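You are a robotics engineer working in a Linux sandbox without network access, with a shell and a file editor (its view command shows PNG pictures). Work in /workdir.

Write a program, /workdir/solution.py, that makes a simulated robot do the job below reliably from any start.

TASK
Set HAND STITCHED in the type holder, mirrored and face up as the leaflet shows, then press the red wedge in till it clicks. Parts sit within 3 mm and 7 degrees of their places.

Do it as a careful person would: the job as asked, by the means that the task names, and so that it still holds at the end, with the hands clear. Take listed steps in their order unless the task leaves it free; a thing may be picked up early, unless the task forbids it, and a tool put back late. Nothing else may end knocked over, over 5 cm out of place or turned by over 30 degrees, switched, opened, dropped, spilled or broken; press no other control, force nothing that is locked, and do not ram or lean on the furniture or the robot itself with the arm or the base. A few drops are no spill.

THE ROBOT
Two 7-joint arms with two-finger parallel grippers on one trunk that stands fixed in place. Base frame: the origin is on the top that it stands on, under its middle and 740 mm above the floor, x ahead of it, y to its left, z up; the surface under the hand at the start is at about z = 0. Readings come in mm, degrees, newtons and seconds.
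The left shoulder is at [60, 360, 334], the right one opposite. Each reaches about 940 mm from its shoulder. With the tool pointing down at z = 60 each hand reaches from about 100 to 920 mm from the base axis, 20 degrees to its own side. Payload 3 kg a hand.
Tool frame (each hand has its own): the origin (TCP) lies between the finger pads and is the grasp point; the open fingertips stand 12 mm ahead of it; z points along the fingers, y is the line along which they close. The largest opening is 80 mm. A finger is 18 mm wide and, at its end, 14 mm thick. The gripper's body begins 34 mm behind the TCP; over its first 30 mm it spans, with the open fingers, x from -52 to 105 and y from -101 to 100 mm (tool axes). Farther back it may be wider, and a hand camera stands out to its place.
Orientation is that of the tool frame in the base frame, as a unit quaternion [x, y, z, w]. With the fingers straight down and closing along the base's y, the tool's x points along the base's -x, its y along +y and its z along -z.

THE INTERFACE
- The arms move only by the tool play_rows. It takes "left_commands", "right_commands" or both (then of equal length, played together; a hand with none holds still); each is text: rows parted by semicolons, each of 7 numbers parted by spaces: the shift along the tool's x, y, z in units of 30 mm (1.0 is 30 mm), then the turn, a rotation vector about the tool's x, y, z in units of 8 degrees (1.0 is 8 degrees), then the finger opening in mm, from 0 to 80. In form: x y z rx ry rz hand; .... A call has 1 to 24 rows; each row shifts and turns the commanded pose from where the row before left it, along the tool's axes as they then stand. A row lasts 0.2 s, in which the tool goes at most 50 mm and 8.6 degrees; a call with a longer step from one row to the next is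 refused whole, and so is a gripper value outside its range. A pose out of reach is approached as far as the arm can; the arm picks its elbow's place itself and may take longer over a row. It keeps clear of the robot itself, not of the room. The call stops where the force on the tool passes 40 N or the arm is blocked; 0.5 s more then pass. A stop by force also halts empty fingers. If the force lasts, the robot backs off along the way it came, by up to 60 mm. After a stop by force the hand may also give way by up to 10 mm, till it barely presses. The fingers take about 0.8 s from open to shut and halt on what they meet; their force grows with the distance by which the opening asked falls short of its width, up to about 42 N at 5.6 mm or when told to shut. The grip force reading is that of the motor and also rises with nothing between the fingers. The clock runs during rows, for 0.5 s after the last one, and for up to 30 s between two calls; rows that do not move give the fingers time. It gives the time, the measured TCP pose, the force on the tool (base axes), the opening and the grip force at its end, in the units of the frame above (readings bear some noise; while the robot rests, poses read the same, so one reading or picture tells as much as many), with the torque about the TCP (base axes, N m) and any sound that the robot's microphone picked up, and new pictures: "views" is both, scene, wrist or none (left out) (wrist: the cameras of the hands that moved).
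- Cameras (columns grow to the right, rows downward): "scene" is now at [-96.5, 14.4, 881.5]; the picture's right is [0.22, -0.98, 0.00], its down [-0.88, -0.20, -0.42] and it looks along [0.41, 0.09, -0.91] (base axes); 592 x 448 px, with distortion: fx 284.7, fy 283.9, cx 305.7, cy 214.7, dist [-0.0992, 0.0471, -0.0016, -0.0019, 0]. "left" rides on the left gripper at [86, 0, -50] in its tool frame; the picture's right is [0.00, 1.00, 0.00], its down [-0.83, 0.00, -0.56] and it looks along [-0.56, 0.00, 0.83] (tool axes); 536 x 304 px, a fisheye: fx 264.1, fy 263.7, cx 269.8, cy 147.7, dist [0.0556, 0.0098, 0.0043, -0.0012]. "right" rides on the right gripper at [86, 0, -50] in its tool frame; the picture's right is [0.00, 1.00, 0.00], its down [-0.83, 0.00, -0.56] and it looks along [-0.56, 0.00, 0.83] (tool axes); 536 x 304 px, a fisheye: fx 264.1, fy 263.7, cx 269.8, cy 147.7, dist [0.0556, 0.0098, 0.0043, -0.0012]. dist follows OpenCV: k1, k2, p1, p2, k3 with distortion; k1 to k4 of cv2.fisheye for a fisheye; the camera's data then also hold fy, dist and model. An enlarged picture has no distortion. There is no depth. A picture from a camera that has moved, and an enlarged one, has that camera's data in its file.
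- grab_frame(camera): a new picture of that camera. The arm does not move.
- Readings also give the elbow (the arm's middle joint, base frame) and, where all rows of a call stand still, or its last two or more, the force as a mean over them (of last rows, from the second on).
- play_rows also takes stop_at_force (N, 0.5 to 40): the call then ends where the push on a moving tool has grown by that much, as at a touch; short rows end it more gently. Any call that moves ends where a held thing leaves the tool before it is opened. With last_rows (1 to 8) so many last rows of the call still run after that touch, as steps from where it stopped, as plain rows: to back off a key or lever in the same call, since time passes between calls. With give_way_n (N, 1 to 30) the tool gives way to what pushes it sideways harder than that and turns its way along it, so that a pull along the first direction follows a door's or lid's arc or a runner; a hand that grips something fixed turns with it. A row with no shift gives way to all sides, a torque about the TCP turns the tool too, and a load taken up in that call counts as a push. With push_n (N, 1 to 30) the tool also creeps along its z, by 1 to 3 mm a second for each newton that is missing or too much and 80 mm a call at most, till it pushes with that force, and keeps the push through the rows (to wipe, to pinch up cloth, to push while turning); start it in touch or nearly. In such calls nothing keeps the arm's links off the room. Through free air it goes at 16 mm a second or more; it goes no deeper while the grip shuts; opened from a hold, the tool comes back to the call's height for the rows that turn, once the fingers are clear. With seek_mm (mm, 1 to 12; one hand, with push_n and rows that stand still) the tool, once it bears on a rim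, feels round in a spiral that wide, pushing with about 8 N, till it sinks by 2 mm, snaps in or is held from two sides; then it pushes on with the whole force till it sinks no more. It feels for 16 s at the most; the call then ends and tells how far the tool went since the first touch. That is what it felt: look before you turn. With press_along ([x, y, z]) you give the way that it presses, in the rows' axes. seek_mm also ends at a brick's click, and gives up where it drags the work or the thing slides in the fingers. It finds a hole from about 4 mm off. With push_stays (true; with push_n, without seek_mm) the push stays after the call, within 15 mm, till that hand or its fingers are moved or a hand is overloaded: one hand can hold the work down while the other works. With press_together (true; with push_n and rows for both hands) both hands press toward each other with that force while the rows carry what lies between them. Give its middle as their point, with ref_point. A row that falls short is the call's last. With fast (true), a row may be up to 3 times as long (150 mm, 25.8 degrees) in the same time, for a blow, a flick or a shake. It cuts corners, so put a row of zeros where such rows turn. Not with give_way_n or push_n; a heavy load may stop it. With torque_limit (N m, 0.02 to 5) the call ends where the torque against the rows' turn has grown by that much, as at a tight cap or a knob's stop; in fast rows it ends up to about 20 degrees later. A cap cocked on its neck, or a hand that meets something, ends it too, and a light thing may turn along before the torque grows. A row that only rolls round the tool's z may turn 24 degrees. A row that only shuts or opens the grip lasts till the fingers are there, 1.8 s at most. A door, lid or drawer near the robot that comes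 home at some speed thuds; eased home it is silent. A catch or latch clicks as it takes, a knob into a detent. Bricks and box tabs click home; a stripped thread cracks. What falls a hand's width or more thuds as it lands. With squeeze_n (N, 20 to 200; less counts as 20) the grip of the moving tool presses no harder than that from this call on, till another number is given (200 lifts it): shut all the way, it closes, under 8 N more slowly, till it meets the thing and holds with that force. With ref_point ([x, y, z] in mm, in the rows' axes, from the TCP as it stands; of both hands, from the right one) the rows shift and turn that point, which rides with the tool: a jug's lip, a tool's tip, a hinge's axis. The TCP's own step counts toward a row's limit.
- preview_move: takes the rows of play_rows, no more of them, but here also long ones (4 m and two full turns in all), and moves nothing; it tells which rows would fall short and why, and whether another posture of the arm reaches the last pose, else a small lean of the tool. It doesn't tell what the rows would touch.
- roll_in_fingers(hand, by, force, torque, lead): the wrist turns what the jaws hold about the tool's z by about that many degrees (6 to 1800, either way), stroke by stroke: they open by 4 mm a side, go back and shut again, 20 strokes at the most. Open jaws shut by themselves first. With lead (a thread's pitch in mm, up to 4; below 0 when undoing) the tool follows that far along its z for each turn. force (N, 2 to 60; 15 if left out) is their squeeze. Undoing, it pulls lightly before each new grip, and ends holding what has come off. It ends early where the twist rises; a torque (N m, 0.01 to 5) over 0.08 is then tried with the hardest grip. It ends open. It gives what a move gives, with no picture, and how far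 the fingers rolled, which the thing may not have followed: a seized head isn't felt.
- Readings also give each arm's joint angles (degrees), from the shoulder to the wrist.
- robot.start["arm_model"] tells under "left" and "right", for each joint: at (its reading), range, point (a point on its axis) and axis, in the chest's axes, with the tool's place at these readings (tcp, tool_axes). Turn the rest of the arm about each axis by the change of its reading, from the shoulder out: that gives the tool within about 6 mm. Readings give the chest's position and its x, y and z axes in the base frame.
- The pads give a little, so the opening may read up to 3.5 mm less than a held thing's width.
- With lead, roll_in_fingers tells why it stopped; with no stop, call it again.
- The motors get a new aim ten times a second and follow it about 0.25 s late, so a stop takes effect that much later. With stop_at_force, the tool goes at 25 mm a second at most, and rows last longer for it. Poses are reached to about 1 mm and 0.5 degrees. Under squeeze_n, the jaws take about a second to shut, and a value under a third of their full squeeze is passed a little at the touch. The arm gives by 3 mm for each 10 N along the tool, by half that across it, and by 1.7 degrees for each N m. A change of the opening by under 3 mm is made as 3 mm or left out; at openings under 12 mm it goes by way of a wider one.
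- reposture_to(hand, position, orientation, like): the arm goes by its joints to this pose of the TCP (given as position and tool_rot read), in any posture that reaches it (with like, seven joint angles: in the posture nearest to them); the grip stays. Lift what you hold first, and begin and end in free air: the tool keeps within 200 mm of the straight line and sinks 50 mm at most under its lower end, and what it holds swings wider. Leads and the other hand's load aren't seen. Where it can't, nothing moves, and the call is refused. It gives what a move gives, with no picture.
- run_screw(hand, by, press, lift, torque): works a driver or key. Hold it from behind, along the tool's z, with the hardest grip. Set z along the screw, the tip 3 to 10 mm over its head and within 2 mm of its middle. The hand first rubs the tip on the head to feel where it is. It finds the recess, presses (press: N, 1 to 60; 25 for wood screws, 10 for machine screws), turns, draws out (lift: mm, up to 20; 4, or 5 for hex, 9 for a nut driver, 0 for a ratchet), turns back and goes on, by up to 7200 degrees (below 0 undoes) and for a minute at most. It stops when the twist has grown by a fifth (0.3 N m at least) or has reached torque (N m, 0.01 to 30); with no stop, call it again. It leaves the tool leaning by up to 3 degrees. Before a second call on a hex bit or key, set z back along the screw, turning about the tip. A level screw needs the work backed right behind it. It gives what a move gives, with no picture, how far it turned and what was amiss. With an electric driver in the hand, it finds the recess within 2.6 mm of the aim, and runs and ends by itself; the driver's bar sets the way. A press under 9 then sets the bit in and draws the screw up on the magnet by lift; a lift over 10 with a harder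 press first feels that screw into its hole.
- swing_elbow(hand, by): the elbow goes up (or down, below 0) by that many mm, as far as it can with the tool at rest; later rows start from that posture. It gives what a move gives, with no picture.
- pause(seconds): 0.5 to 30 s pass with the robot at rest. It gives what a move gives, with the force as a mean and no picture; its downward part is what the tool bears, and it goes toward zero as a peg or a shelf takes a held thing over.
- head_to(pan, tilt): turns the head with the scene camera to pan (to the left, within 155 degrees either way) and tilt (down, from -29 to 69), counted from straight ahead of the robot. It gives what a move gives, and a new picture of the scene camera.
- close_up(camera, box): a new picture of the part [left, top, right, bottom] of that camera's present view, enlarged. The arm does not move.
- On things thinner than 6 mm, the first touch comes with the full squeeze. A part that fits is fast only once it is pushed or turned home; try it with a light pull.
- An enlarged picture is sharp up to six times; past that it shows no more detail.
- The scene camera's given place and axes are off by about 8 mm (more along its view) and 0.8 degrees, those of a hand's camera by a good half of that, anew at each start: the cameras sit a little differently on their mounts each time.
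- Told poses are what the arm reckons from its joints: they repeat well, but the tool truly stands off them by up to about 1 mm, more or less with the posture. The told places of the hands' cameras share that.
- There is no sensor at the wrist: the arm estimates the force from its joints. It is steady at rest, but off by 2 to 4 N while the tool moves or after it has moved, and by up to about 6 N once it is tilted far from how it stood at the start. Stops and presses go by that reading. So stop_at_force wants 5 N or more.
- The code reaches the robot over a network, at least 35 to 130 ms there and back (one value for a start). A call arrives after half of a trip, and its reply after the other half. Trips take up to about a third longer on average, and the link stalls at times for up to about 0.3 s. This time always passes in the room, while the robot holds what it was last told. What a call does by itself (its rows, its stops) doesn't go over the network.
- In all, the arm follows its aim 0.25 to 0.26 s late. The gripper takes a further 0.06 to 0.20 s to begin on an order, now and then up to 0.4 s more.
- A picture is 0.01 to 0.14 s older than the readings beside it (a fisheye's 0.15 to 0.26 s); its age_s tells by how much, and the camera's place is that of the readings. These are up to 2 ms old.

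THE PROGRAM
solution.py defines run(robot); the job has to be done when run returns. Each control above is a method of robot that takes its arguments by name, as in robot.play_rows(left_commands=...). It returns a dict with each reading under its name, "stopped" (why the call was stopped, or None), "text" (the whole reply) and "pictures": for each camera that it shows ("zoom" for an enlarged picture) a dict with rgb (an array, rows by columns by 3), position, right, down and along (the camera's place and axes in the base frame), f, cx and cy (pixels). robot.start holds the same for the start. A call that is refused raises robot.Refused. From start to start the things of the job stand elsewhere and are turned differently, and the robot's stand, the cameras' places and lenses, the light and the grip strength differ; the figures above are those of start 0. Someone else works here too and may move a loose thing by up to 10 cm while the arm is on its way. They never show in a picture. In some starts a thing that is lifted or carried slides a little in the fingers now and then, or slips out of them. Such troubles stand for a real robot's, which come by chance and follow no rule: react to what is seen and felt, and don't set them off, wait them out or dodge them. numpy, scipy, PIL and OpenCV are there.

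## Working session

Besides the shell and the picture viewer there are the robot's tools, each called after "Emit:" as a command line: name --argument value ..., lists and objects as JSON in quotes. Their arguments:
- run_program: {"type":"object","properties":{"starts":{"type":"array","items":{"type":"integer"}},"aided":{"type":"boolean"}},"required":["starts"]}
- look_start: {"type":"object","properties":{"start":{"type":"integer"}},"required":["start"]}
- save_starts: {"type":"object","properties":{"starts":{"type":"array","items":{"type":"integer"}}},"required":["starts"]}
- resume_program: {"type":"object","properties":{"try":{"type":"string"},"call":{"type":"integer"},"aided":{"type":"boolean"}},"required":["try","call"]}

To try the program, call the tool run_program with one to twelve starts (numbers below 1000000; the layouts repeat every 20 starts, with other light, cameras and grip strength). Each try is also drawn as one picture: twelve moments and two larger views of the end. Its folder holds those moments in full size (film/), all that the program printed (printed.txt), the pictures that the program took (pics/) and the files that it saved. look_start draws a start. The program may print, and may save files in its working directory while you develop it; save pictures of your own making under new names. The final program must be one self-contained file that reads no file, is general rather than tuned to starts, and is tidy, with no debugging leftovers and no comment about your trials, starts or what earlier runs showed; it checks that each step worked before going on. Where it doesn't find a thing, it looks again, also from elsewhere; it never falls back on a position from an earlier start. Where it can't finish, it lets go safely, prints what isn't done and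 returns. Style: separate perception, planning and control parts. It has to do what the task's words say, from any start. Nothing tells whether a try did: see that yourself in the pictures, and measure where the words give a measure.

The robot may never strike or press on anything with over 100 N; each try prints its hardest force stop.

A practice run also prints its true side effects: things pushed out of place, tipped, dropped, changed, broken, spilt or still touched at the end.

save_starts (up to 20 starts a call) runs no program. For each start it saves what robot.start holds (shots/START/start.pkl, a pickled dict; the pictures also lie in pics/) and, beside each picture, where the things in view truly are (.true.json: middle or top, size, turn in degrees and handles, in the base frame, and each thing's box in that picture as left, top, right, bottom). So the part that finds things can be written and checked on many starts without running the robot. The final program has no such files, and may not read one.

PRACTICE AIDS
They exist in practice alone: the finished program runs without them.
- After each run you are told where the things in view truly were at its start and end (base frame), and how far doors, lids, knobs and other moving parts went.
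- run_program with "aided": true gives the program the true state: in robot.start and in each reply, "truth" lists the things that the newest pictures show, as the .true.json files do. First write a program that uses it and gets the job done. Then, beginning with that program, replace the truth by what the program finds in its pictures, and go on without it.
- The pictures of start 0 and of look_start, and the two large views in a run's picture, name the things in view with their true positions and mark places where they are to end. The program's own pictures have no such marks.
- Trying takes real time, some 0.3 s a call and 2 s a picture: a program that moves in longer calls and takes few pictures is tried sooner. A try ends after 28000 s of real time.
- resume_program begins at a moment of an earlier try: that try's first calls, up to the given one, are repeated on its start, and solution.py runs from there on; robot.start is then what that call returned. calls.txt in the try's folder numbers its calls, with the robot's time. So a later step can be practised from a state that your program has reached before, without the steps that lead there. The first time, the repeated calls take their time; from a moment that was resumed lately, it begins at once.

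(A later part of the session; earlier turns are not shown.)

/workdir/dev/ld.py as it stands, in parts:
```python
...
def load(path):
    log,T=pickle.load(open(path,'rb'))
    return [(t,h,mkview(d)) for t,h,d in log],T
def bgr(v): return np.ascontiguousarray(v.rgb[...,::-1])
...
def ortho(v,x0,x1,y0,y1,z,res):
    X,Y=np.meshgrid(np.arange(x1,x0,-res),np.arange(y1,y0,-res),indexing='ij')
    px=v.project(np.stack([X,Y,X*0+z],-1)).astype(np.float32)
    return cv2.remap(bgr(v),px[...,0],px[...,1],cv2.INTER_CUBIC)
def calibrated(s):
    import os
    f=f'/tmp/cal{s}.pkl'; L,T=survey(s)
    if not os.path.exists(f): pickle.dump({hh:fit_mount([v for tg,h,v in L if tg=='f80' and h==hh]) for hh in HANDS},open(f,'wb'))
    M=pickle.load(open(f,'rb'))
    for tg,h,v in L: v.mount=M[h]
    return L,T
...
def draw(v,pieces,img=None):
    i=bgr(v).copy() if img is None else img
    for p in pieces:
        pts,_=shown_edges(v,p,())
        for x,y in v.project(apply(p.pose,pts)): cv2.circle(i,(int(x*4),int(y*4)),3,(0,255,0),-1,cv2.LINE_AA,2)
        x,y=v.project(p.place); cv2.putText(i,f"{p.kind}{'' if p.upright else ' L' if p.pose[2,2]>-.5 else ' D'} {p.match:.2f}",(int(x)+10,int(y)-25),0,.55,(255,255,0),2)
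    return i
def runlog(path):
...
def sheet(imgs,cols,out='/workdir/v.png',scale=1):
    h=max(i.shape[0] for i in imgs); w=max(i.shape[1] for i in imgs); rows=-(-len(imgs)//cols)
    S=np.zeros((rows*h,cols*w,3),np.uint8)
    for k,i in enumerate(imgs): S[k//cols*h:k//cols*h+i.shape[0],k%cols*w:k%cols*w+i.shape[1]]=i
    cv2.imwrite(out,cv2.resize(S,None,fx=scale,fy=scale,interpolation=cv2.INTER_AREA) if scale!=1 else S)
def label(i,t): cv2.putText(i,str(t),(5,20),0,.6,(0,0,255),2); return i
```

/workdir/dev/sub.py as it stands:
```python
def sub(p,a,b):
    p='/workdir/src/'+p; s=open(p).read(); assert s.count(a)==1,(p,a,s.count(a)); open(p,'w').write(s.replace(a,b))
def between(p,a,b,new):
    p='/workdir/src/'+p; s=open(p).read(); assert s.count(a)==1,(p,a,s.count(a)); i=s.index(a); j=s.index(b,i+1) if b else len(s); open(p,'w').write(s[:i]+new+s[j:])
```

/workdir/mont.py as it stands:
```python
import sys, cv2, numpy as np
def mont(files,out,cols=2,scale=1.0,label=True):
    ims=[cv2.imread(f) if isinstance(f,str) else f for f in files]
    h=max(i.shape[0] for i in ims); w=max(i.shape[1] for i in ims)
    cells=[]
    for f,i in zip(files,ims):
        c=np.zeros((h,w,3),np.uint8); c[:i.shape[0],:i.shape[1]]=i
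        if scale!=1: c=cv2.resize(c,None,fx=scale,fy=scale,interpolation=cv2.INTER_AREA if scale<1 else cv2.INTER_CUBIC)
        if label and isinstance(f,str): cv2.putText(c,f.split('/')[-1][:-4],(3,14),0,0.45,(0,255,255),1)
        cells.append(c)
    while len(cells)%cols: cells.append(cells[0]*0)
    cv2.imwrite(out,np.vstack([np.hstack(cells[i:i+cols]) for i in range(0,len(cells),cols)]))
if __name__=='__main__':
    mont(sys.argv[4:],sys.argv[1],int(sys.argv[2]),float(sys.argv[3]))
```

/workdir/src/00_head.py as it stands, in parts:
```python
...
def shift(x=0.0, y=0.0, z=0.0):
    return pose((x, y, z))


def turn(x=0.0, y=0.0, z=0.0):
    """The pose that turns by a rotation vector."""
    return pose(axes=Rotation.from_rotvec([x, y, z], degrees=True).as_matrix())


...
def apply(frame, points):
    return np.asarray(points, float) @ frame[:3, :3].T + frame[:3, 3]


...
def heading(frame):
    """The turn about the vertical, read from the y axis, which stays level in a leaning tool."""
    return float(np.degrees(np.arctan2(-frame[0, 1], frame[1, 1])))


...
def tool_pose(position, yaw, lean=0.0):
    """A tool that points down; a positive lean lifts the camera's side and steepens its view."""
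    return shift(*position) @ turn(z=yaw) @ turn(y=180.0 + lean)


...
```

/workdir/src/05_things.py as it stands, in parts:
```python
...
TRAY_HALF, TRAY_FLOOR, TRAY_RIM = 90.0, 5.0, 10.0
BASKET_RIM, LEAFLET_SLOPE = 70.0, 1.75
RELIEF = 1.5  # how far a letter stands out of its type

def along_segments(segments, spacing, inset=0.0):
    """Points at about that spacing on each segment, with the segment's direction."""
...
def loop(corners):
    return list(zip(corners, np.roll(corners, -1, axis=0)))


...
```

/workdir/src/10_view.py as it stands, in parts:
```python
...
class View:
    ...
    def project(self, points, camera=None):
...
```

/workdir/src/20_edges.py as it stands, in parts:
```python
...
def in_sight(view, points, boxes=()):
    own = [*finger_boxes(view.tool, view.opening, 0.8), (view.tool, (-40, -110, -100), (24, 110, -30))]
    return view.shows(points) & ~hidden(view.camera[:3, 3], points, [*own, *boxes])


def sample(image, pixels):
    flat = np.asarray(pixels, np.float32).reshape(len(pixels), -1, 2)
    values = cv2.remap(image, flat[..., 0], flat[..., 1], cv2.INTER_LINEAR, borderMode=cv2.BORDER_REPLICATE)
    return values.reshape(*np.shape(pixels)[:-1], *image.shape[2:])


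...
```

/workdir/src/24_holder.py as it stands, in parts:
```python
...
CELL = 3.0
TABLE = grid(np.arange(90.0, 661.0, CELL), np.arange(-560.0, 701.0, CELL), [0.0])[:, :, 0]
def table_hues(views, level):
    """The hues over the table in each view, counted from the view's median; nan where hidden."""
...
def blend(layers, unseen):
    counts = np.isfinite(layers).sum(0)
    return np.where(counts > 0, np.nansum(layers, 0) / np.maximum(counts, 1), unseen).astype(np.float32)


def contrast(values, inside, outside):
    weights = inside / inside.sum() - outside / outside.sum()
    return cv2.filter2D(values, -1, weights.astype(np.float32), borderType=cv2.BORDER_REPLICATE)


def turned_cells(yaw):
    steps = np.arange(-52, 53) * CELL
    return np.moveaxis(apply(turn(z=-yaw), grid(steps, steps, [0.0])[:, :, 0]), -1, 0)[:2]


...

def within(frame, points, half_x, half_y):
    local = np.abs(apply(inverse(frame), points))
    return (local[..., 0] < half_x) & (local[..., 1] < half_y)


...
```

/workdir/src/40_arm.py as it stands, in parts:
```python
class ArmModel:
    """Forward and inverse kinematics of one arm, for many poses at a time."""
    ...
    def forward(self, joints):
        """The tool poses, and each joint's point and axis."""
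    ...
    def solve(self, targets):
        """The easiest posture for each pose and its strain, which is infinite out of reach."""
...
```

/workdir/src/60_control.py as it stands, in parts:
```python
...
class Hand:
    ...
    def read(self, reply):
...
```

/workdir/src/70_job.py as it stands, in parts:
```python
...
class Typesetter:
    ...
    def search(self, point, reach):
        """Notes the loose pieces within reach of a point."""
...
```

```bash
cd /workdir && awk '$1>=2312 && $1<=2375' runs/021_start101/out.txt | sed -E 's/z\[[^]]*\]//g; s/  +/ /g' | cut -c1-300; echo; awk '$1>=1355 && $1<=1380' runs/021_start103/out.txt | sed -E 's/z\[[^]]*\]//g; s/  +/ /g' | cut -c1-260; ls runs/021_start101 runs/021_start101/film; grep -n "^128[01]\b" runs/021_start101/calls.txt | cut -c1-300
```

```text
2312.0 #1259 move right [[226.2 124.9 88.4] h161.3 l-0.2] 1 err [ 0.1 -0.4 -0.3 -0.1 -0.1 -0.3] F [-1.4 -1.3 -0.4] gap 24.1 q [ 43 22 26 134 -20 28 -77] 
2312.0 #1260 find_set v300 14 nominal 83.5 => <_ [83.2 0. 25.9] h-0.0 m0.69> (0.0s)
2312.0 #1260 PLAN 15 Carry(1.91 left <# [ 252.1 -119. 11.9] h-58.0 m0.92> [[ 257.8 -128.3 21.3] h-58.0 l45.0] -> [[ 257.3 -139.7 29.3] h-178.0 l-35.0] False) (0.2s)
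2313.6 #1261 move right [[226.3 125. 200. ] h161.4 l-0.2] 1 err [-0.3 -0.1 -0.5 -0. -0.1 -0.2] F [-1.5 -1.7 -0.2] gap 24.1 q [ 37 6 34 134 -5 42 -87] 
2316.6 #1262 reposture_to None [ -1. -38. 1. 120. 0. 98. -0.]
2319.6 #1263 reposture_to None [ 62. 43. 4. 74. 3. 108. 8.]
2321.0 #1264 move left [[ 283.3 -169. 69.3] h-58.0 l45.0] 3 err [ 0.1 -0. 0.2 -0.1 0.1 -0.1] F [-1.1 -2.3 -1.1] gap 24.4 q [62 54 5 74 2 96 8] 
2321.0 #1265 find_again v301 <# [ 252.1 -119. 11.9] h-58.0 m0.92> => <# [ 252.1 -118.8 11.9] h-57.9 m0.81> (0.0s)
2325.5 #1266 move left [[ 257.9 -128.1 21.3] h-57.9 l45.0] 6 9.0 err [-0.2 -0.3 -0.1 -0.2 -0. 0.1] F [-2.2 -2. -0.3] gap 24.4 q [63 51 4 89 3 85 7] 
2327.1 #1267 move left 0 err [0. 0. 0. 0. 0. 0.] F [-2.2 -2. -0.1] gap 15.0 q [63 51 4 89 3 85 7] 
2328.2 #1268 move left [[ 257.9 -128.1 53.3] h-57.9 l45.0] 1 err [-0.2 -0.1 0. -0.2 -0. 0.1] F [-1.7 -0.8 -0.6] gap 15.0 q [62 47 4 90 3 87 7] 
2335.0 #1270 move left [[ 257.3 -139.7 61.5] h-178.0 l-35.0] 5 err [ 0. -0.5 0.1 0.1 0.1 0.1] F [-1. -1.8 -1.1] gap 15.0 q [ 17 44 45 117 0 48 -121] 
2337.6 #1271 move left [[ 257.3 -139.7 29. ] h-178.0 l-35.0] 6 6.0 err [ 0. 0.5 -0.3 0.1 0.1 0.1] F [-1.5 -1.2 1.6] gap 15.0 q [ 19 48 42 116 -2 45 -121] 
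2339.4 #1272 move left 0 err [0. 0. 0. 0. 0. 0.] F [-2.1 -1.7 -0.8] gap 24.1 q [ 19 48 42 116 -2 45 -121] 
2340.7 #1273 move left [[ 257.3 -139.7 77. ] h-178.0 l-35.0] 1 err [-0.3 -0.1 0.3 0. -0.2 0. ] F [-2.2 -3.2 -0.7] gap 24.1 q [ 15 43 46 117 0 49 -121] 
2342.2 #1274 move left [[ 257.2 -139.7 200. ] h-178.1 l-35.0] 1 err [-0.5 0.1 0.5 -0.1 0. 0.1] F [-0.7 -1.4 -0.7] gap 79.6 q [ 8 29 56 118 9 61 -120] 
2345.8 #1275 reposture_to None [ -1. -38. 0. 120. 0. 97. -0.]
2350.4 #1276 move left [[ 242.1 -169.4 193. ] h-105.0 l30.0] 5 err [0.1 0.6 0.5 0. 0.2 0.2] F [-2.4 -2.5 0.4] gap 79.6 q [ 50 30 30 100 -27 84 -15] 
2350.4 #1277 find_pieces v302 => (<# [ 252.5 -140.5 16. ] h1.9 m0.93>) (0.1s)
2350.4 #1277 PLAN 15 Carry(2.79 right <# [ 252.5 -140.5 16. ] h1.9 m0.93> [[ 252.5 -142.2 28. ] h-88.1 l-0.0] -> [[213. 129.4 39. ] h161.3 l-0.0] True) (0.1s)
2351.6 #1278 move left [[ 242.3 -169.3 200. ] h-105.0 l30.0] 1 err [ 0.2 0.4 0.1 0. -0. 0.1] F [-2.5 -2.9 0.7] gap 79.6 q [ 50 30 30 100 -26 84 -15] 
2354.4 #1279 reposture_to None [ -1. -38. 0. 120. 0. 98. -1.]
2357.6 #1280 reposture_to stopped (right hand): the arm was blocked (forearm on something outside); the commanded pose is now the measured one [ 18. -41. -11. 132. -10. 89. -46.]
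2359.6 #1281 move right [[ 252.5 -142.2 76. ] h-88.1 l-0.0] 5 err [-213.3 134.3 -403. -0. 0.4 -151.5] F [-2.4 -0.7 -0.6] gap 24.1 q [ 16 -41 -10 134 -7 87 -54] stopped in row 4 (right hand): the arm was blocked (forearm on something outside); the commanded pose is now the measured one 
2359.6 #1281 TROUBLE the right arm was stopped: stopped in row 4 (right hand): the arm was blocked (forearm on something outside); the commanded pose is now the measured one
2360.3 #1282 move right [[ 393.7 -351. 479. ] h63.3 l0.1] 1 err [ 0. 0.1 -0.1 0.1 0.1 0.2] F [-2.4 -0.7 -0.4] gap 24.1 q [ 17 -41 -10 134 -7 87 -54] 
2361.1 #1283 move right [[ 393.7 -351. 479. ] h63.3 l0.1] 1 err [ 0. 0.1 -0.1 0.1 0. 0.1] F [-2.3 -0.7 -0.6] gap 24.1 q [ 17 -41 -10 134 -7 87 -54] 
2363.2 #1284 reposture_to None [ -0. -38. 0. 120. 0. 98. 0.]
2364.6 #1285 reposture_to None [-20. -25. -1. 145. -10. 86. -18.]
2365.4 #1286 move left [[329.3 500. 313.1] h-0.0 l28.0] 1 err [ 0.1 -0.4 0.1 -0.1 -0.2 -0. ] F [-1.7 -0.2 0.2] gap 79.6 q [-20 -26 -1 145 -10 86 -18] 
2367.1 #1288 reposture_to None [ 10. -33. 1. 151. 5. 90. 9.]
2367.8 #1289 move left [[309.3 295. 313.1] h-0.0 l28.0] 1 err [ 0.2 -0.2 0.2 -0.1 -0.2 -0.1] F [-1.1 -1.6 -0.1] gap 79.6 q [ 10 -33 1 151 5 90 9] 
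2369.6 #1291 reposture_to None [ 42. -19. 4. 140. 3. 79. 4.]
2370.4 #1292 move left [[303.6 97.1 311.4] h-40.0 l20.0] 1 err [-0. -0.4 0.1 0. -0. 0. ] F [-0.7 -1. -1.1] gap 79.6 q [ 42 -19 4 140 3 80 4] 
2372.6 #1294 reposture_to None [ -1. -37. 0. 120. 0. 98. -0.]
2374.1 #1295 reposture_to None [ 25. -26. 2. 146. 13. 86. 22.]

1355.8 #735 reposture_to None [59. 33. 6. 91. 20. 78. 41.]
1356.9 #736 move right [[269.4 227.9 193. ] h15.0 l30.0] 3 err [ 0.3 0.4 0.1 -0.2 -0.1 -0.1] F [-4.2 -1.2 -1.7] gap 80.0 q [59 33 6 91 20 77 41] 
1356.9 #737 find_pieces v188 => () (0.3s)
1358.3 #738 move right [[269.3 228. 200. ] h15.0 l30.0] 1 err [ 0. 0. 0.6 -0.1 -0.1 -0.1] F [-3.6 -0.5 -1. ] gap 80.0 q [59 33 6 91 20 77 42] 
1361.3 #739 reposture_to None [ -1. -38. 0. 120. 0. 98. -1.]
1364.4 #740 reposture_to None [ 68. 37. -5. 86. -31. 63. -70.]
1365.4 #741 move right [[433.6 235.2 193. ] h150.0 l30.0] 3 err [-0.1 -0.3 -0. -0.1 0. -0. ] F [-2. -0.8 0.3] gap 80.0 q [ 68 38 -5 86 -31 62 -70] 
1365.4 #742 find_pieces v189 => (<_ [491.6 127.4 5.5] h1.4 m0.30>, <_ [500.8 125.4 5.5] h-0.3 m0.15>) (0.6s)
1367.1 #743 move right [[433.7 235.3 200. ] h150.0 l30.0] 1 err [ 0.2 0.1 0.1 -0.1 0. -0. ] F [-2. -1.8 0. ] gap 80.0 q [ 68 37 -4 86 -31 63 -70] 
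1370.0 #744 reposture_to None [ -1. -38. 0. 120. 0. 97. -0.]
1372.6 #745 reposture_to None [ 44. 25. 4. 104. -2. 51. -41.]
1373.8 #746 move right [[491.6 117.9 96.1] h90.0 l-0.0] 3 err [ 0.4 0.6 -53.9 -0.2 0.3 0.2] F [-2.1 -1.2 -0.9] gap 80.0 q [ 44 29 4 106 -3 46 -40] stopped in row 3 (right hand): the force on the tool passed its limit at 40 N (the readings are from after the st
1373.8 #746 TROUBLE the right arm was stopped: stopped in row 3 (right hand): the force on the tool passed its limit at 40 N (the readings are from after the stop); the commanded pose is now the measured one
1374.6 #747 move right [[491. 117.5 150. ] h89.8 l0.3] 1 err [ 0.1 -0.1 -0.2 -0.2 0. -0. ] F [-1.9 -1.2 -0.8] gap 80.0 q [ 44 29 4 106 -2 46 -40] 
1375.4 #748 move right [[491. 117.5 150.1] h89.8 l0.3] 1 err [ 0.1 -0.1 -0.1 -0.1 0. -0. ] F [-1.8 -1.2 -0.8] gap 80.0 q [ 44 29 4 106 -3 46 -40] 
1377.0 #749 move right [[491.1 117.4 330. ] h89.8 l0.3] 1 err [ 1.2 -0.3 -1. 0.1 -0. 0. ] F [-2.3 -0.9 -1.4] gap 80.0 q [ 43 17 6 96 -2 67 -41] 
1379.5 #750 reposture_to None [ -1. -38. 0. 120. 0. 97. -0.]
runs/021_start101:
calls.txt
film
film.png
log.pkl
out.txt
pics
printed.txt
solution.py

runs/021_start101/film:
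00_0s.png
01_52s.png
02_111s.png
03_236s.png
04_365s.png
05_564s.png
06_777s.png
07_961s.png
08_1191s.png
09_1631s.png
10_2008s.png
11_2464s.png
1280:1280 2357.6 s reposture_to
1281:1281 2359.6 s play_rows
```

```bash
cd /workdir && cat > dev/t_x.py <<'E'
exec(open('/workdir/dev/ld.py').read())
start=pickle.load(open(glob.glob('/workdir/shots/*/start.pkl')[0],'rb'))
m=ArmModel(start,'right'); print(m.limits)
for q in ([18,-41,-11,132,-10,89,-46],[0,-38,0,120,0,98,0]):
    t,p,a=m.forward(np.array([q],float)); print(t[0][:3,3],heading(t[0])); print(p[0].round())
print(m.solve([tool_pose((252.5,-142.2,200),-88.1)]),m.solve([tool_pose((252.5,-142.2,28),-88.1)]))
E
python dev/t_x.py; grep -l "blocked" runs/*/out.txt; grep -h "blocked" runs/*/out.txt | grep -v TROUBLE | sed -E 's/err \[[^]]*\]//; s/  +/ /g' | cut -c1-250
```

```text
[[-164.  164.]
 [ -99.   99.]
 [-164.  164.]
 [   6.  174.]
 [-164.  164.]
 [ -33.  179.]
 [-209.  119.]]
[ 394.65 -359.47  489.74] 55.94214978619892
[[  60. -360.  334.]
 [  60. -360.  334.]
 [-137. -424.  572.]
 [ -74. -420.  626.]
 [ 308. -364.  697.]
 [ 308. -364.  697.]
 [ 395. -354.  590.]]
[ 387.35 -359.95  561.91] 0.002378774338710038
[[  60. -360.  334.]
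 [  60. -360.  334.]
 [-134. -360.  583.]
 [ -69. -360.  634.]
 [ 299. -360.  769.]
 [ 299. -360.  769.]
 [ 387. -360.  662.]]
(array([[  89.49,  -47.78,  -50.95,  170.5 ,  -45.2 ,   54.15, -191.51]]), array([5.42])) (array([[  31.98,   14.62,    0.53,  165.32,  -65.36,    0.15, -174.04]]), array([2.61]))
runs/009_start0/out.txt
runs/016_start14/out.txt
runs/017_start14/out.txt
runs/021_start101/out.txt
55 [330. 170. 37.4] [ -14.3 87.1 60.4 113.4 -149.4 11.4 -124.6] stopped in row 7 (right hand): the arm was blocked; the commanded pose is now the measured one
65 [331.9 169.9 77.9] [ -20.7 95.1 65.5 115.2 -159.9 9.4 -122.6] stopped in row 2 (right hand): the arm was blocked (forearm on something outside); the commanded pose is now the measured one
 76.8 #46 move right [[ 390. -359.9 540. ] h-0.0 l-0.0] 3 F [-1. -0.7 -2.1] gap 24.2 q [-85 54 140 145 -32 82 5] stopped in row 16 (right hand): the arm was blocked (forearm on something outside); the commanded pose is now the measured one 
 456.1 #266 move right [[ 390. -359.9 580. ] h-0.0 l-0.0] 4 F [-1.2 -0.8 -1. ] gap 24.2 q [-118 47 152 140 -21 84 -51] stopped in row 11 (right hand): the arm was blocked (forearm on something outside); the commanded pose is now the measured one 
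2357.6 #1280 reposture_to stopped (right hand): the arm was blocked (forearm on something outside); the commanded pose is now the measured one [ 18. -41. -11. 132. -10. 89. -46.]
2359.6 #1281 move right [[ 252.5 -142.2 76. ] h-88.1 l-0.0] 5 F [-2.4 -0.7 -0.6] gap 24.1 q [ 16 -41 -10 134 -7 87 -54] stopped in row 4 (right hand): the arm was blocked (forearm on something outside); the commanded pose is now the measured one 
```

View /workdir/runs/021_start101/film.png

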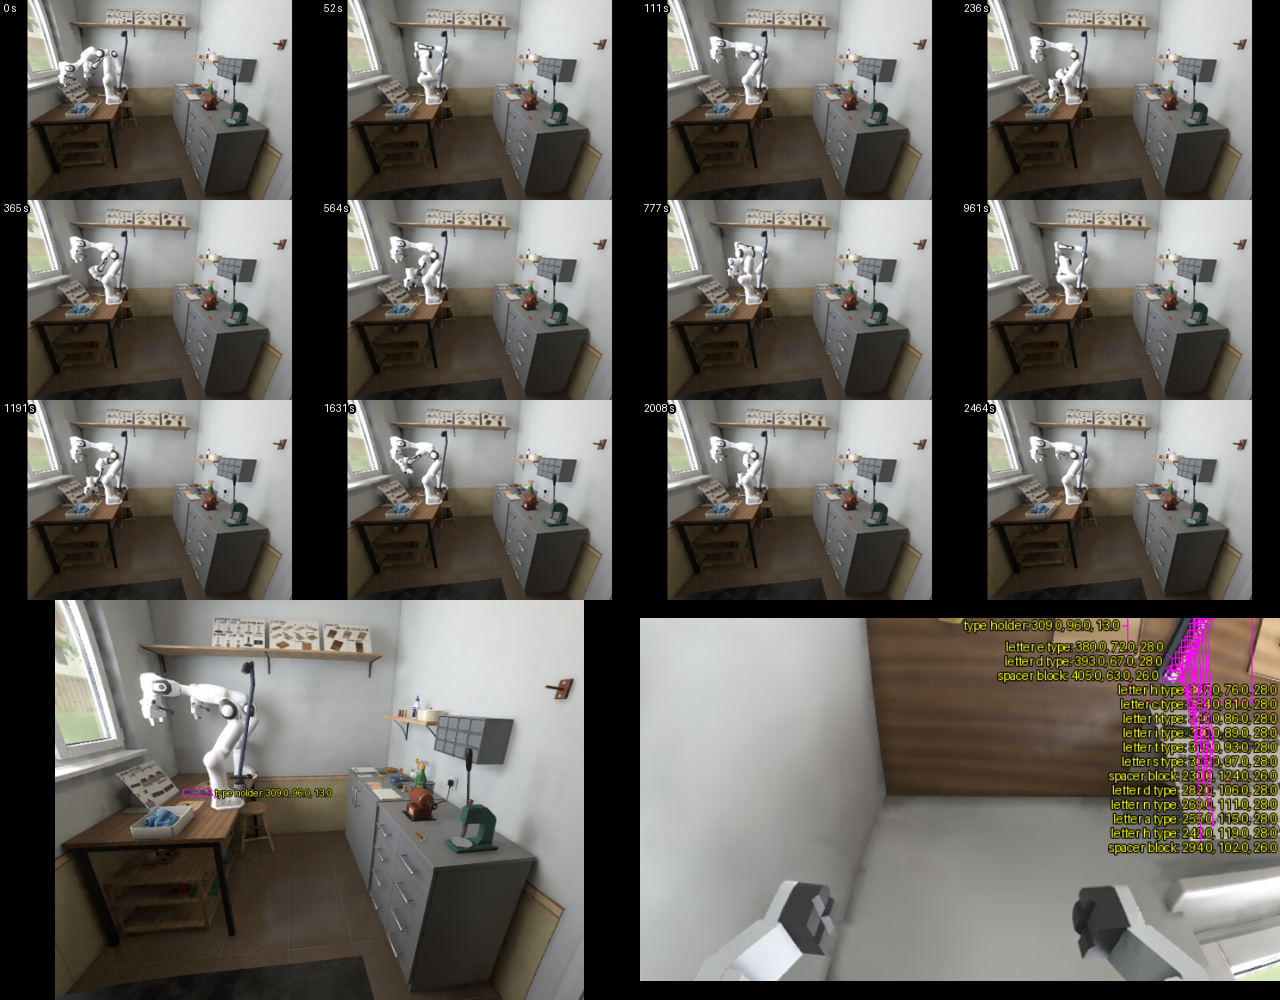

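```bash
cd /workdir && cat > dev/t_elb.py <<'E'
exec(open('/workdir/dev/ld.py').read())
import re
start=pickle.load(open(glob.glob('/workdir/shots/*/start.pkl')[0],'rb'))
m=ArmModel(start,'right')
for pat in sys.argv[1:]:
  for f in sorted(glob.glob(f'/workdir/runs/{pat}*/out.txt')):
    rows=[(l,np.array(re.search(r' q \[([^\]]*)\]',l).group(1).split(),float)) for l in open(f) if 'move right' in l]
    q=np.array([r[1] for r in rows]); p=m.forward(q)[1]
    o=np.argsort(p[:,3,1])[:2]
    print(f.split('/')[3],len(q),[(round(p[i,3,1]),round(p[i,2,1]),q[i].astype(int).tolist()) for i in o], 'wrist',p[:,4:7,1].min().round())
E
python dev/t_elb.py 019 021; python - <<'E'
exec(open('/workdir/dev/ld.py').read())
L,V=runlog('021_start103')
e=[x for x in L if x[0]=='find_pieces' and x[1][0].n==189][0]; b=e[1][3]
c=cv2.applyColorMap(np.uint8(np.clip(b.clutter*2,0,255))[::-1,::-1].copy(),cv2.COLORMAP_JET)
ov=[x for x in L if x[0]=='spot_holder' and x[1][0][0].n<189][-1][1][0]
ims=[cv2.resize(ortho(v,90,663,-560,703,0,3),(421,191)) for v in ov]
i,j=int((660-491)/3),int((700-118)/3)
for im in ims+[c]: cv2.circle(im,(j,i),3,(0,0,255),-1)
sheet(ims+[c],3,out='/workdir/v1.png'); sheet([draw(V[189],e[2]),bgr(ov[2]),],2,out='/workdir/v2.png')
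a,b_=cv2.imread('/workdir/v1.png'),cv2.imread('/workdir/v2.png'); sheet([a,b_],1)
E
```

```text
019_start101 159 [(-385, -419, [25, -26, 2, 146, 13, 86, 23]), (-385, -419, [25, -26, 2, 146, 13, 86, 22])] wrist -299.0
019_start105 182 [(-385, -419, [25, -26, 2, 146, 13, 86, 22]), (-384, -386, [69, -5, -68, 141, 14, 72, -157])] wrist -359.0
019_start108 153 [(-385, -419, [25, -26, 2, 146, 13, 86, 22]), (-385, -419, [25, -26, 2, 146, 13, 86, 23])] wrist -310.0
019_start109 106 [(-385, -419, [25, -26, 2, 146, 13, 85, 23]), (-360, -377, [5, -39, 8, 155, 9, 89, 7])] wrist -305.0
019_start115 189 [(-385, -419, [25, -26, 2, 146, 13, 86, 22]), (-358, -374, [4, -39, 8, 155, 9, 89, 7])] wrist -299.0
019_start118 93 [(-406, -457, [52, -23, -9, 164, -6, 38, 1]), (-385, -419, [25, -26, 2, 146, 13, 86, 22])] wrist -353.0
021_start101 558 [(-416, -421, [17, -41, -10, 134, -7, 87, -54]), (-416, -421, [17, -41, -10, 134, -7, 87, -54])] wrist -383.0
021_start103 458 [(-385, -419, [25, -26, 2, 146, 13, 86, 23]), (-385, -419, [25, -26, 2, 146, 13, 86, 23])] wrist -385.0
021_start104 364 [(-385, -419, [25, -26, 2, 146, 13, 86, 22]), (-385, -419, [25, -26, 2, 146, 13, 86, 23])] wrist -299.0
021_start107 503 [(-385, -419, [25, -26, 2, 146, 13, 86, 22]), (-385, -419, [25, -26, 2, 146, 13, 86, 23])] wrist -383.0
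```

View /workdir/v.png

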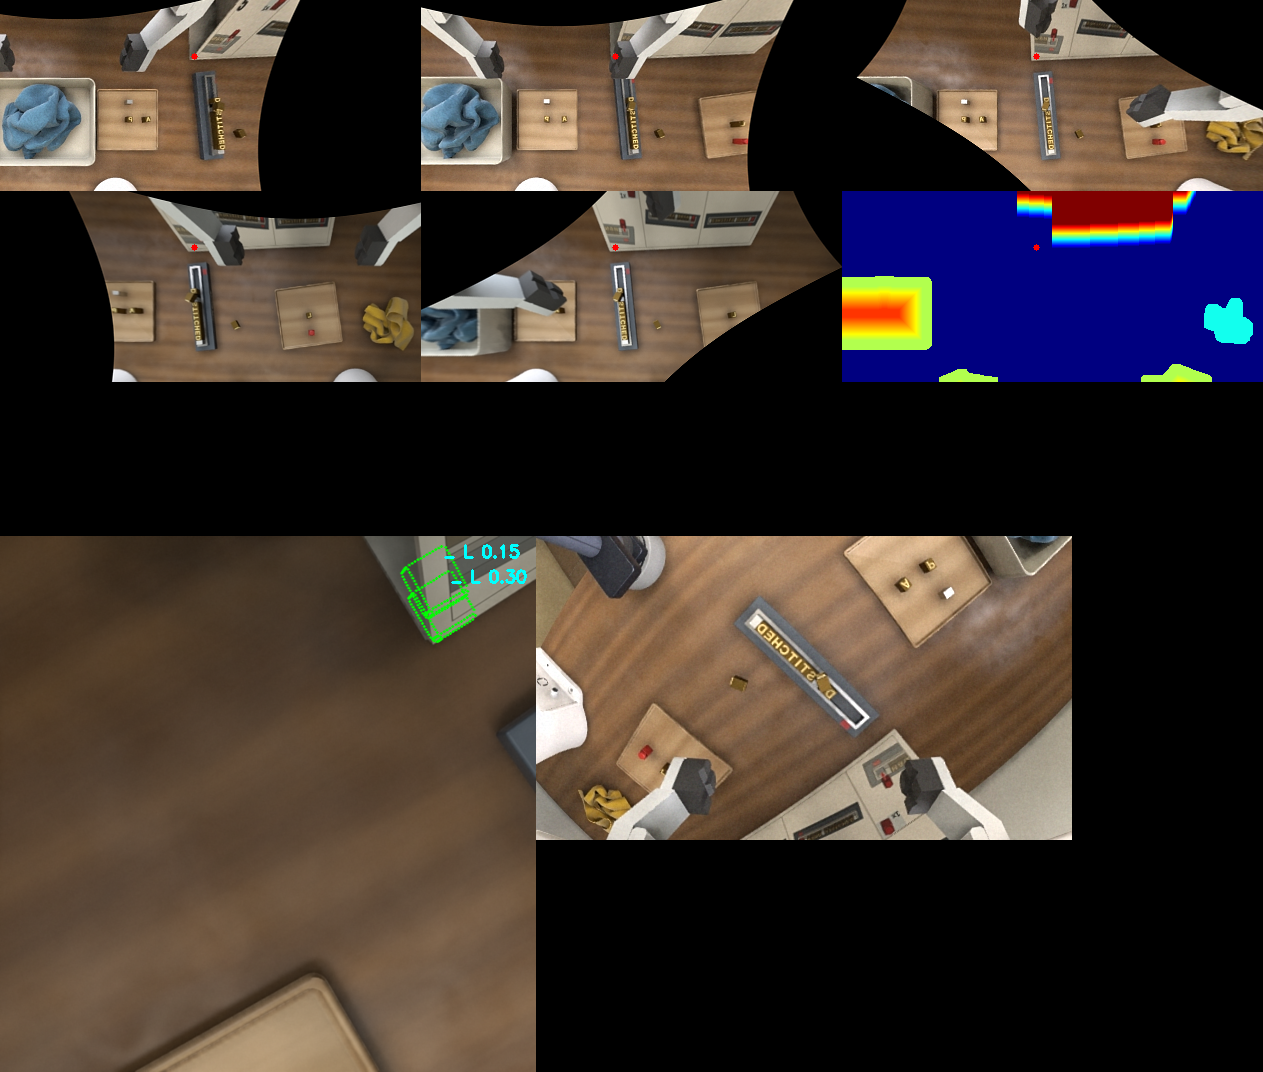

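```bash
cd /workdir && python - <<'E'
import json,glob
seen={}
for f in sorted(glob.glob('shots/*/pics/*.true.json')+glob.glob('shots/*/*.true.json')):
    s=int(f.split('/')[1])
    d=json.load(open(f)); d=d if isinstance(d,list) else d.get('things',d)
    for t in d:
        if isinstance(t,dict) and 'leaflet' in t['name']: seen[s]=t
for s in sorted(seen): print(s,{k:v for k,v in seen[s].items() if k not in('name','box')})
E
ls runs | tr '\n' ' '; ls dev
```

```text
1 {'centre': [581.0, 247.0, 133.0], 'size': [420.0, 193.0, 265.0], 'yaw': -91.0, 'tilt': 0, 'foot_top_z': [0.0, 265.0]}
4 {'centre': [597.0, 80.0, 133.0], 'size': [420.0, 193.0, 265.0], 'yaw': -88.0, 'tilt': 0, 'foot_top_z': [0.0, 265.0]}
6 {'centre': [582.0, 99.0, 133.0], 'size': [420.0, 193.0, 265.0], 'yaw': -96.0, 'tilt': 0, 'foot_top_z': [0.0, 265.0]}
8 {'centre': [592.0, 40.0, 133.0], 'size': [420.0, 193.0, 265.0], 'yaw': -88.0, 'tilt': 0, 'foot_top_z': [0.0, 265.0]}
12 {'centre': [610.0, 81.0, 133.0], 'size': [420.0, 193.0, 265.0], 'yaw': -90.0, 'tilt': 0, 'foot_top_z': [0.0, 265.0]}
14 {'centre': [583.0, 129.0, 133.0], 'size': [420.0, 193.0, 265.0], 'yaw': -95.0, 'tilt': 0, 'foot_top_z': [0.0, 265.0]}
16 {'centre': [606.0, 180.0, 133.0], 'size': [420.0, 193.0, 265.0], 'yaw': -89.0, 'tilt': 0, 'foot_top_z': [0.0, 265.0]}
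002_start1 003_start0 004_start0 005_start0 006_start0 007_start0 008_start1 008_start12 008_start16 008_start17 008_start18 008_start29 009_start0 010_start0 011_start20 011_start21 011_start22 011_start23 011_start24 011_start25 011_start26 011_start27 011_start28 011_start29 012_start30 012_start31 012_start32 012_start33 012_start34 012_start35 012_start36 012_start37 012_start38 012_start39 013_start40 013_start48 013_start52 014_start0 015_start0 016_start14 017_start0 017_start14 018_start0 018_start14 018_start2 018_start3 019_start101 019_start105 019_start108 019_start109 019_start115 019_start118 020_start102 020_start106 020_start110 020_start113 021_start101 021_start103 021_start104 021_start107 base.py
chaos.py
drops.py
dropset.py
e1.py
e10.py
e2.py
e3.py
e4.py
e5.py
e6.py
e7.py
e8.py
e9.py
final.py
fit1.py
ld.py
mk_bench.py
show.py
sub.py
sum.sh
t_cal.py
t_dims.py
t_drop.py
t_elb.py
t_fing.py
t_fing2.py
t_held.py
t_held2.py
t_held3.py
t_hold.py
t_hue.py
t_ik.py
t_leaf.py
t_loc.py
t_pc.py
t_plan.py
t_set.py
t_shape.py
t_sp.py
t_tab.py
t_wall.py
t_why.py
t_x.py
trace.py
util.py
```

```bash
cd /workdir && python - <<'E'
exec(open('dev/sub.py').read())
sub('05_things.py','''BASKET_RIM, LEAFLET_SLOPE = 70.0, 1.75
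''','''BASKET_RIM = 70.0
LEAFLET_HALF, LEAFLET_SLOPE, LEAFLET_TOP = 210.0, 1.9, 275.0  # it leans back, beyond the work
''')
sub('24_holder.py','''def turned_cells(yaw):
    steps = np.arange(-52, 53) * CELL
''','''def turned_cells(yaw, reach=156.0):
    steps = np.arange(-reach, reach + 1.0, CELL)
''')
sub('24_holder.py','''def within(frame''','''def spot_leaflet(views):
    """The pose of the leaflet's foot: a long, pale edge with wood before it and beside it; or None."""
    hues = table_hues(views, 0.0)
    pale = blend(np.clip((hues[..., 1] - hues[..., 0]) / 0.27, 0, 1), 0.3)
    best, leaflet = 0.3, None
    for yaw in np.arange(-20.0, 21.0, 2.0):
        x, y = turned_cells(yaw, LEAFLET_HALF + 42.0)
        foot, ends = (x > 0) & (x < 18), np.abs(np.abs(y) - LEAFLET_HALF) < 30
        sheet = np.abs(y) < LEAFLET_HALF
        score = 0.6 * contrast(pale, foot & sheet, (x < 0) & (x > -18) & sheet)
        score += 0.4 * contrast(pale, foot & ends & sheet, foot & ends & ~sheet)
        score[TABLE[..., 0] < 420.0] = 0.0
        if score.max() > best:
            best, leaflet = score.max(), shift(*TABLE.reshape(-1, 3)[score.argmax()]) @ turn(z=yaw)
    if DEBUG: print(round(best, 2), end=' ')
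    return leaflet


def within(frame''')
E
cat > dev/t_leaf.py <<'E'
exec(open('/workdir/dev/ld.py').read())
DEBUG=True
ims=[]
def one(name,ov):
    f=spot_leaflet(ov); print(name,None if f is None else (apply(f,[96.5,0,0])[:2].round(),round(heading(f)-90)))
    if f is None: return
    pts,_=along_segments(loop(np.array([[0,-210,0],[0,210,0],[140,210,265],[140,-210,265]])),12)
    v=max(ov,key=lambda v:in_sight(v,apply(f,pts)).sum()); im=bgr(v).copy()
    for x,y in v.project(apply(f,pts)): cv2.circle(im,(int(x),int(y)),2,(0,255,0),-1)
    return label(im,name)
for s in range(20,40):
    L,T=calibrated(s); tags=sorted({t for t,h,v in L}); 
    if s==20: print(tags)
    ov=[v for t,h,v in L if t.startswith('ov') or t.startswith('wide')]
    if ov: ims.append(one(s,ov))
for r in sorted(glob.glob('/workdir/runs/019*')+glob.glob('/workdir/runs/02*')):
    r=r.split('/')[-1]; L,V=runlog(r)
    for k,e in enumerate([x for x in L if x[0]=='spot_holder'][:4]):
        im=one(r,e[1][0])
sheet([i for i in ims if i is not None],5,scale=.5)
E
python dev/t_leaf.py
```

```text
['f24', 'f80', 'holder', 'mid', 'wide']
0.39 20 (array([591.,  55.]), -92)
0.3 21 None
0.47 22 (array([585.,  30.]), -96)
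0.5 23 (array([585., -71.]), -88)
0.45 24 (array([597.,  76.]), -88)
0.63 25 (array([594.,  47.]), -86)
0.3 26 None
0.6 27 (array([582.,  71.]), -86)
0.39 28 (array([591.,  37.]), -88)
0.36 29 (array([623., -13.]), -100)
0.61 30 (array([582.,  95.]), -82)
0.54 31 (array([580., -65.]), -90)
0.64 32 (array([610.,  79.]), -90)
0.45 33 (array([606.,  67.]), -90)
0.39 34 (array([582., 129.]), -94)
0.66 35 (array([591.,  91.]), -92)
0.4 36 (array([606., 178.]), -88)
0.54 37 (array([588., -17.]), -90)
0.53 38 (array([579.,  81.]), -94)
0.33 39 (array([603.,  28.]), -92)
0.41 019_start101 (array([580., 244.]), -90)
0.41 019_start101 (array([576., 244.]), -90)
0.41 019_start101 (array([576., 244.]), -90)
0.4 019_start101 (array([576., 244.]), -90)
0.86 019_start105 (array([594.,  50.]), -86)
0.7 019_start108 (array([588.,  40.]), -88)
0.69 019_start108 (array([588.,  37.]), -88)
0.74 019_start109 (array([597.,   1.]), -92)
0.33 019_start115 (array([592.,  85.]), -90)
0.42 019_start118 (array([582.,  87.]), -94)
0.42 019_start118 (array([582.,  84.]), -94)
0.76 020_start102 (array([582.,  30.]), -96)
0.52 020_start106 (array([582.,  99.]), -96)
0.51 020_start110 (array([582.,  92.]), -82)
0.76 020_start113 (array([606.,  70.]), -90)
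0.41 021_start101 (array([580., 244.]), -90)
0.39 021_start101 (array([580., 244.]), -90)
0.4 021_start101 (array([580., 244.]), -90)
0.4 021_start101 (array([580., 244.]), -90)
0.8 021_start103 (array([588., -71.]), -88)
0.81 021_start103 (array([588., -74.]), -88)
0.81 021_start103 (array([588., -71.]), -88)
0.81 021_start103 (array([588., -74.]), -88)
0.52 021_start104 (array([597.,  76.]), -88)
0.52 021_start104 (array([597.,  76.]), -88)
0.52 021_start104 (array([597.,  76.]), -88)
0.51 021_start104 (array([597.,  76.]), -88)
0.55 021_start107 (array([582.,  68.]), -86)
0.54 021_start107 (array([582.,  68.]), -86)
0.54 021_start107 (array([582.,  68.]), -86)
0.54 021_start107 (array([582.,  68.]), -86)
```

```bash
cd /workdir && cat > dev/t_x.py <<'E'
exec(open('/workdir/dev/ld.py').read())
ims=[]
def one(name,ov):
    hues=table_hues(ov,0.0)
    pale=blend(np.clip((hues[...,1]-hues[...,0])/0.27,0,1),0.3)
    p2=blend(np.clip((hues[...,1]-hues[...,0])/0.27+hues[...,2]/1.0,0,1),0.3)
    o=np.array([np.where(in_sight(v,TABLE)[...,None],sample(v.rgb.astype(np.float32),v.project(TABLE)),np.nan) for v in ov])
    o=np.uint8(blend(o,0))[::-1,::-1,::-1].copy()
    g=lambda p: cv2.cvtColor(np.uint8(p*255)[::-1,::-1].copy(),cv2.COLOR_GRAY2BGR)
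    ims.extend([label(o,name),g(pale),g(p2)])
for s in (21,26,29):
    L,T=calibrated(s); one(s,[v for t,h,v in L if t=='wide'])
for r in ('019_start115','019_start118','021_start101'):
    L,V=runlog(r); one(r,[x for x in L if x[0]=='spot_holder'][0][1][0])
sheet(ims,3)
E
python dev/t_x.py
```

```text
(no output)
```

View /workdir/v.png

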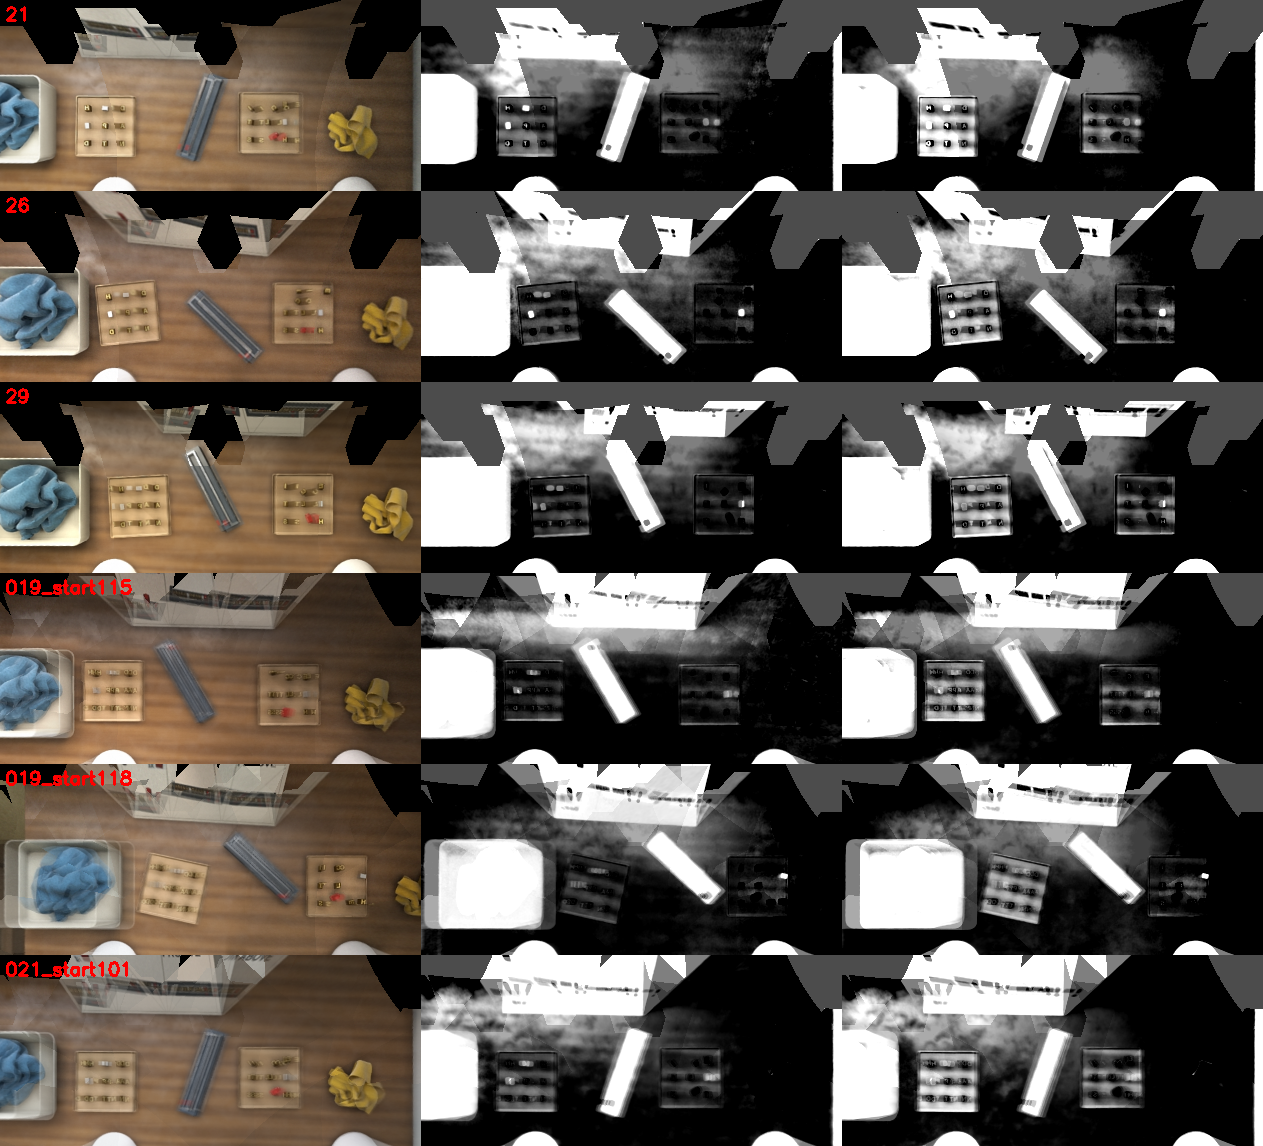

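```bash
cd /workdir && python - <<'E'
exec(open('dev/sub.py').read())
between('24_holder.py','def spot_leaflet','def within(frame','''def spot_leaflet(views):
    """The pose of the leaflet's foot: a long, pale edge with wood before it and beside it; or None."""
    hues = table_hues(views, 0.0)
    pale = blend(np.clip(hues[..., 1] - hues[..., 0], 0.0, 0.6) + 0.5 * np.clip(hues[..., 2], -0.5, 0.5), 0.15)
    best, leaflet = 0.05, None
    for yaw in np.arange(-20.0, 21.0, 2.0):
        x, y = turned_cells(yaw, LEAFLET_HALF + 42.0)
        sheet, ends = np.abs(y) < LEAFLET_HALF, np.abs(np.abs(y) - LEAFLET_HALF) < 24
        foot, before = np.abs(x - 6) < 6, np.abs(x + 6) < 6
        score = 0.7 * contrast(pale, foot & sheet, before & sheet) + 0.3 * contrast(pale, foot & ends & sheet, foot & ends & ~sheet)
        score[TABLE[..., 0] < 450.0] = 0.0
        if score.max() > best:
            best, leaflet = score.max(), shift(*TABLE.reshape(-1, 3)[score.argmax()]) @ turn(z=yaw)
    if DEBUG: print(round(best, 2), end=' ')
    return leaflet


''')
E
python dev/t_leaf.py | awk '{k=$2} k!=p{print} {p=k}'
```

```text
['f24', 'f80', 'holder', 'mid', 'wide']
0.35 20 (array([594.,  58.]), -92)
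0.23 21 (array([582., 307.]), -90)
0.32 22 (array([585.,  27.]), -96)
0.4 23 (array([585., -70.]), -86)
0.35 24 (array([600.,  76.]), -88)
0.46 25 (array([597.,  47.]), -86)
0.28 26 (array([582.,  96.]), -96)
0.58 27 (array([585.,  68.]), -86)
0.33 28 (array([594.,  37.]), -88)
0.28 29 (array([600.,  -2.]), -92)
0.47 30 (array([582.,  98.]), -82)
0.54 31 (array([582., -65.]), -90)
0.51 32 (array([612.,  79.]), -90)
0.36 33 (array([610.,  70.]), -90)
0.29 34 (array([585., 129.]), -94)
0.54 35 (array([591.,  91.]), -92)
0.34 36 (array([610., 178.]), -90)
0.42 37 (array([588., -14.]), -90)
0.36 38 (array([582.,  81.]), -94)
0.22 39 (array([603.,  31.]), -92)
0.37 019_start101 (array([582., 244.]), -90)
0.66 019_start105 (array([597.,  50.]), -86)
0.56 019_start108 (array([591.,  37.]), -88)
0.59 019_start109 (array([600.,   1.]), -92)
0.35 019_start115 (array([594.,  88.]), -90)
0.33 019_start118 (array([585.,  84.]), -94)
0.65 020_start102 (array([582.,  27.]), -96)
0.39 020_start106 (array([585.,  99.]), -96)
0.36 020_start110 (array([582.,  98.]), -82)
0.65 020_start113 (array([606.,  70.]), -90)
0.37 021_start101 (array([582., 244.]), -90)
0.56 021_start103 (array([588., -71.]), -88)
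0.46 021_start104 (array([597.,  79.]), -88)
0.49 021_start107 (array([582.,  68.]), -86)
```

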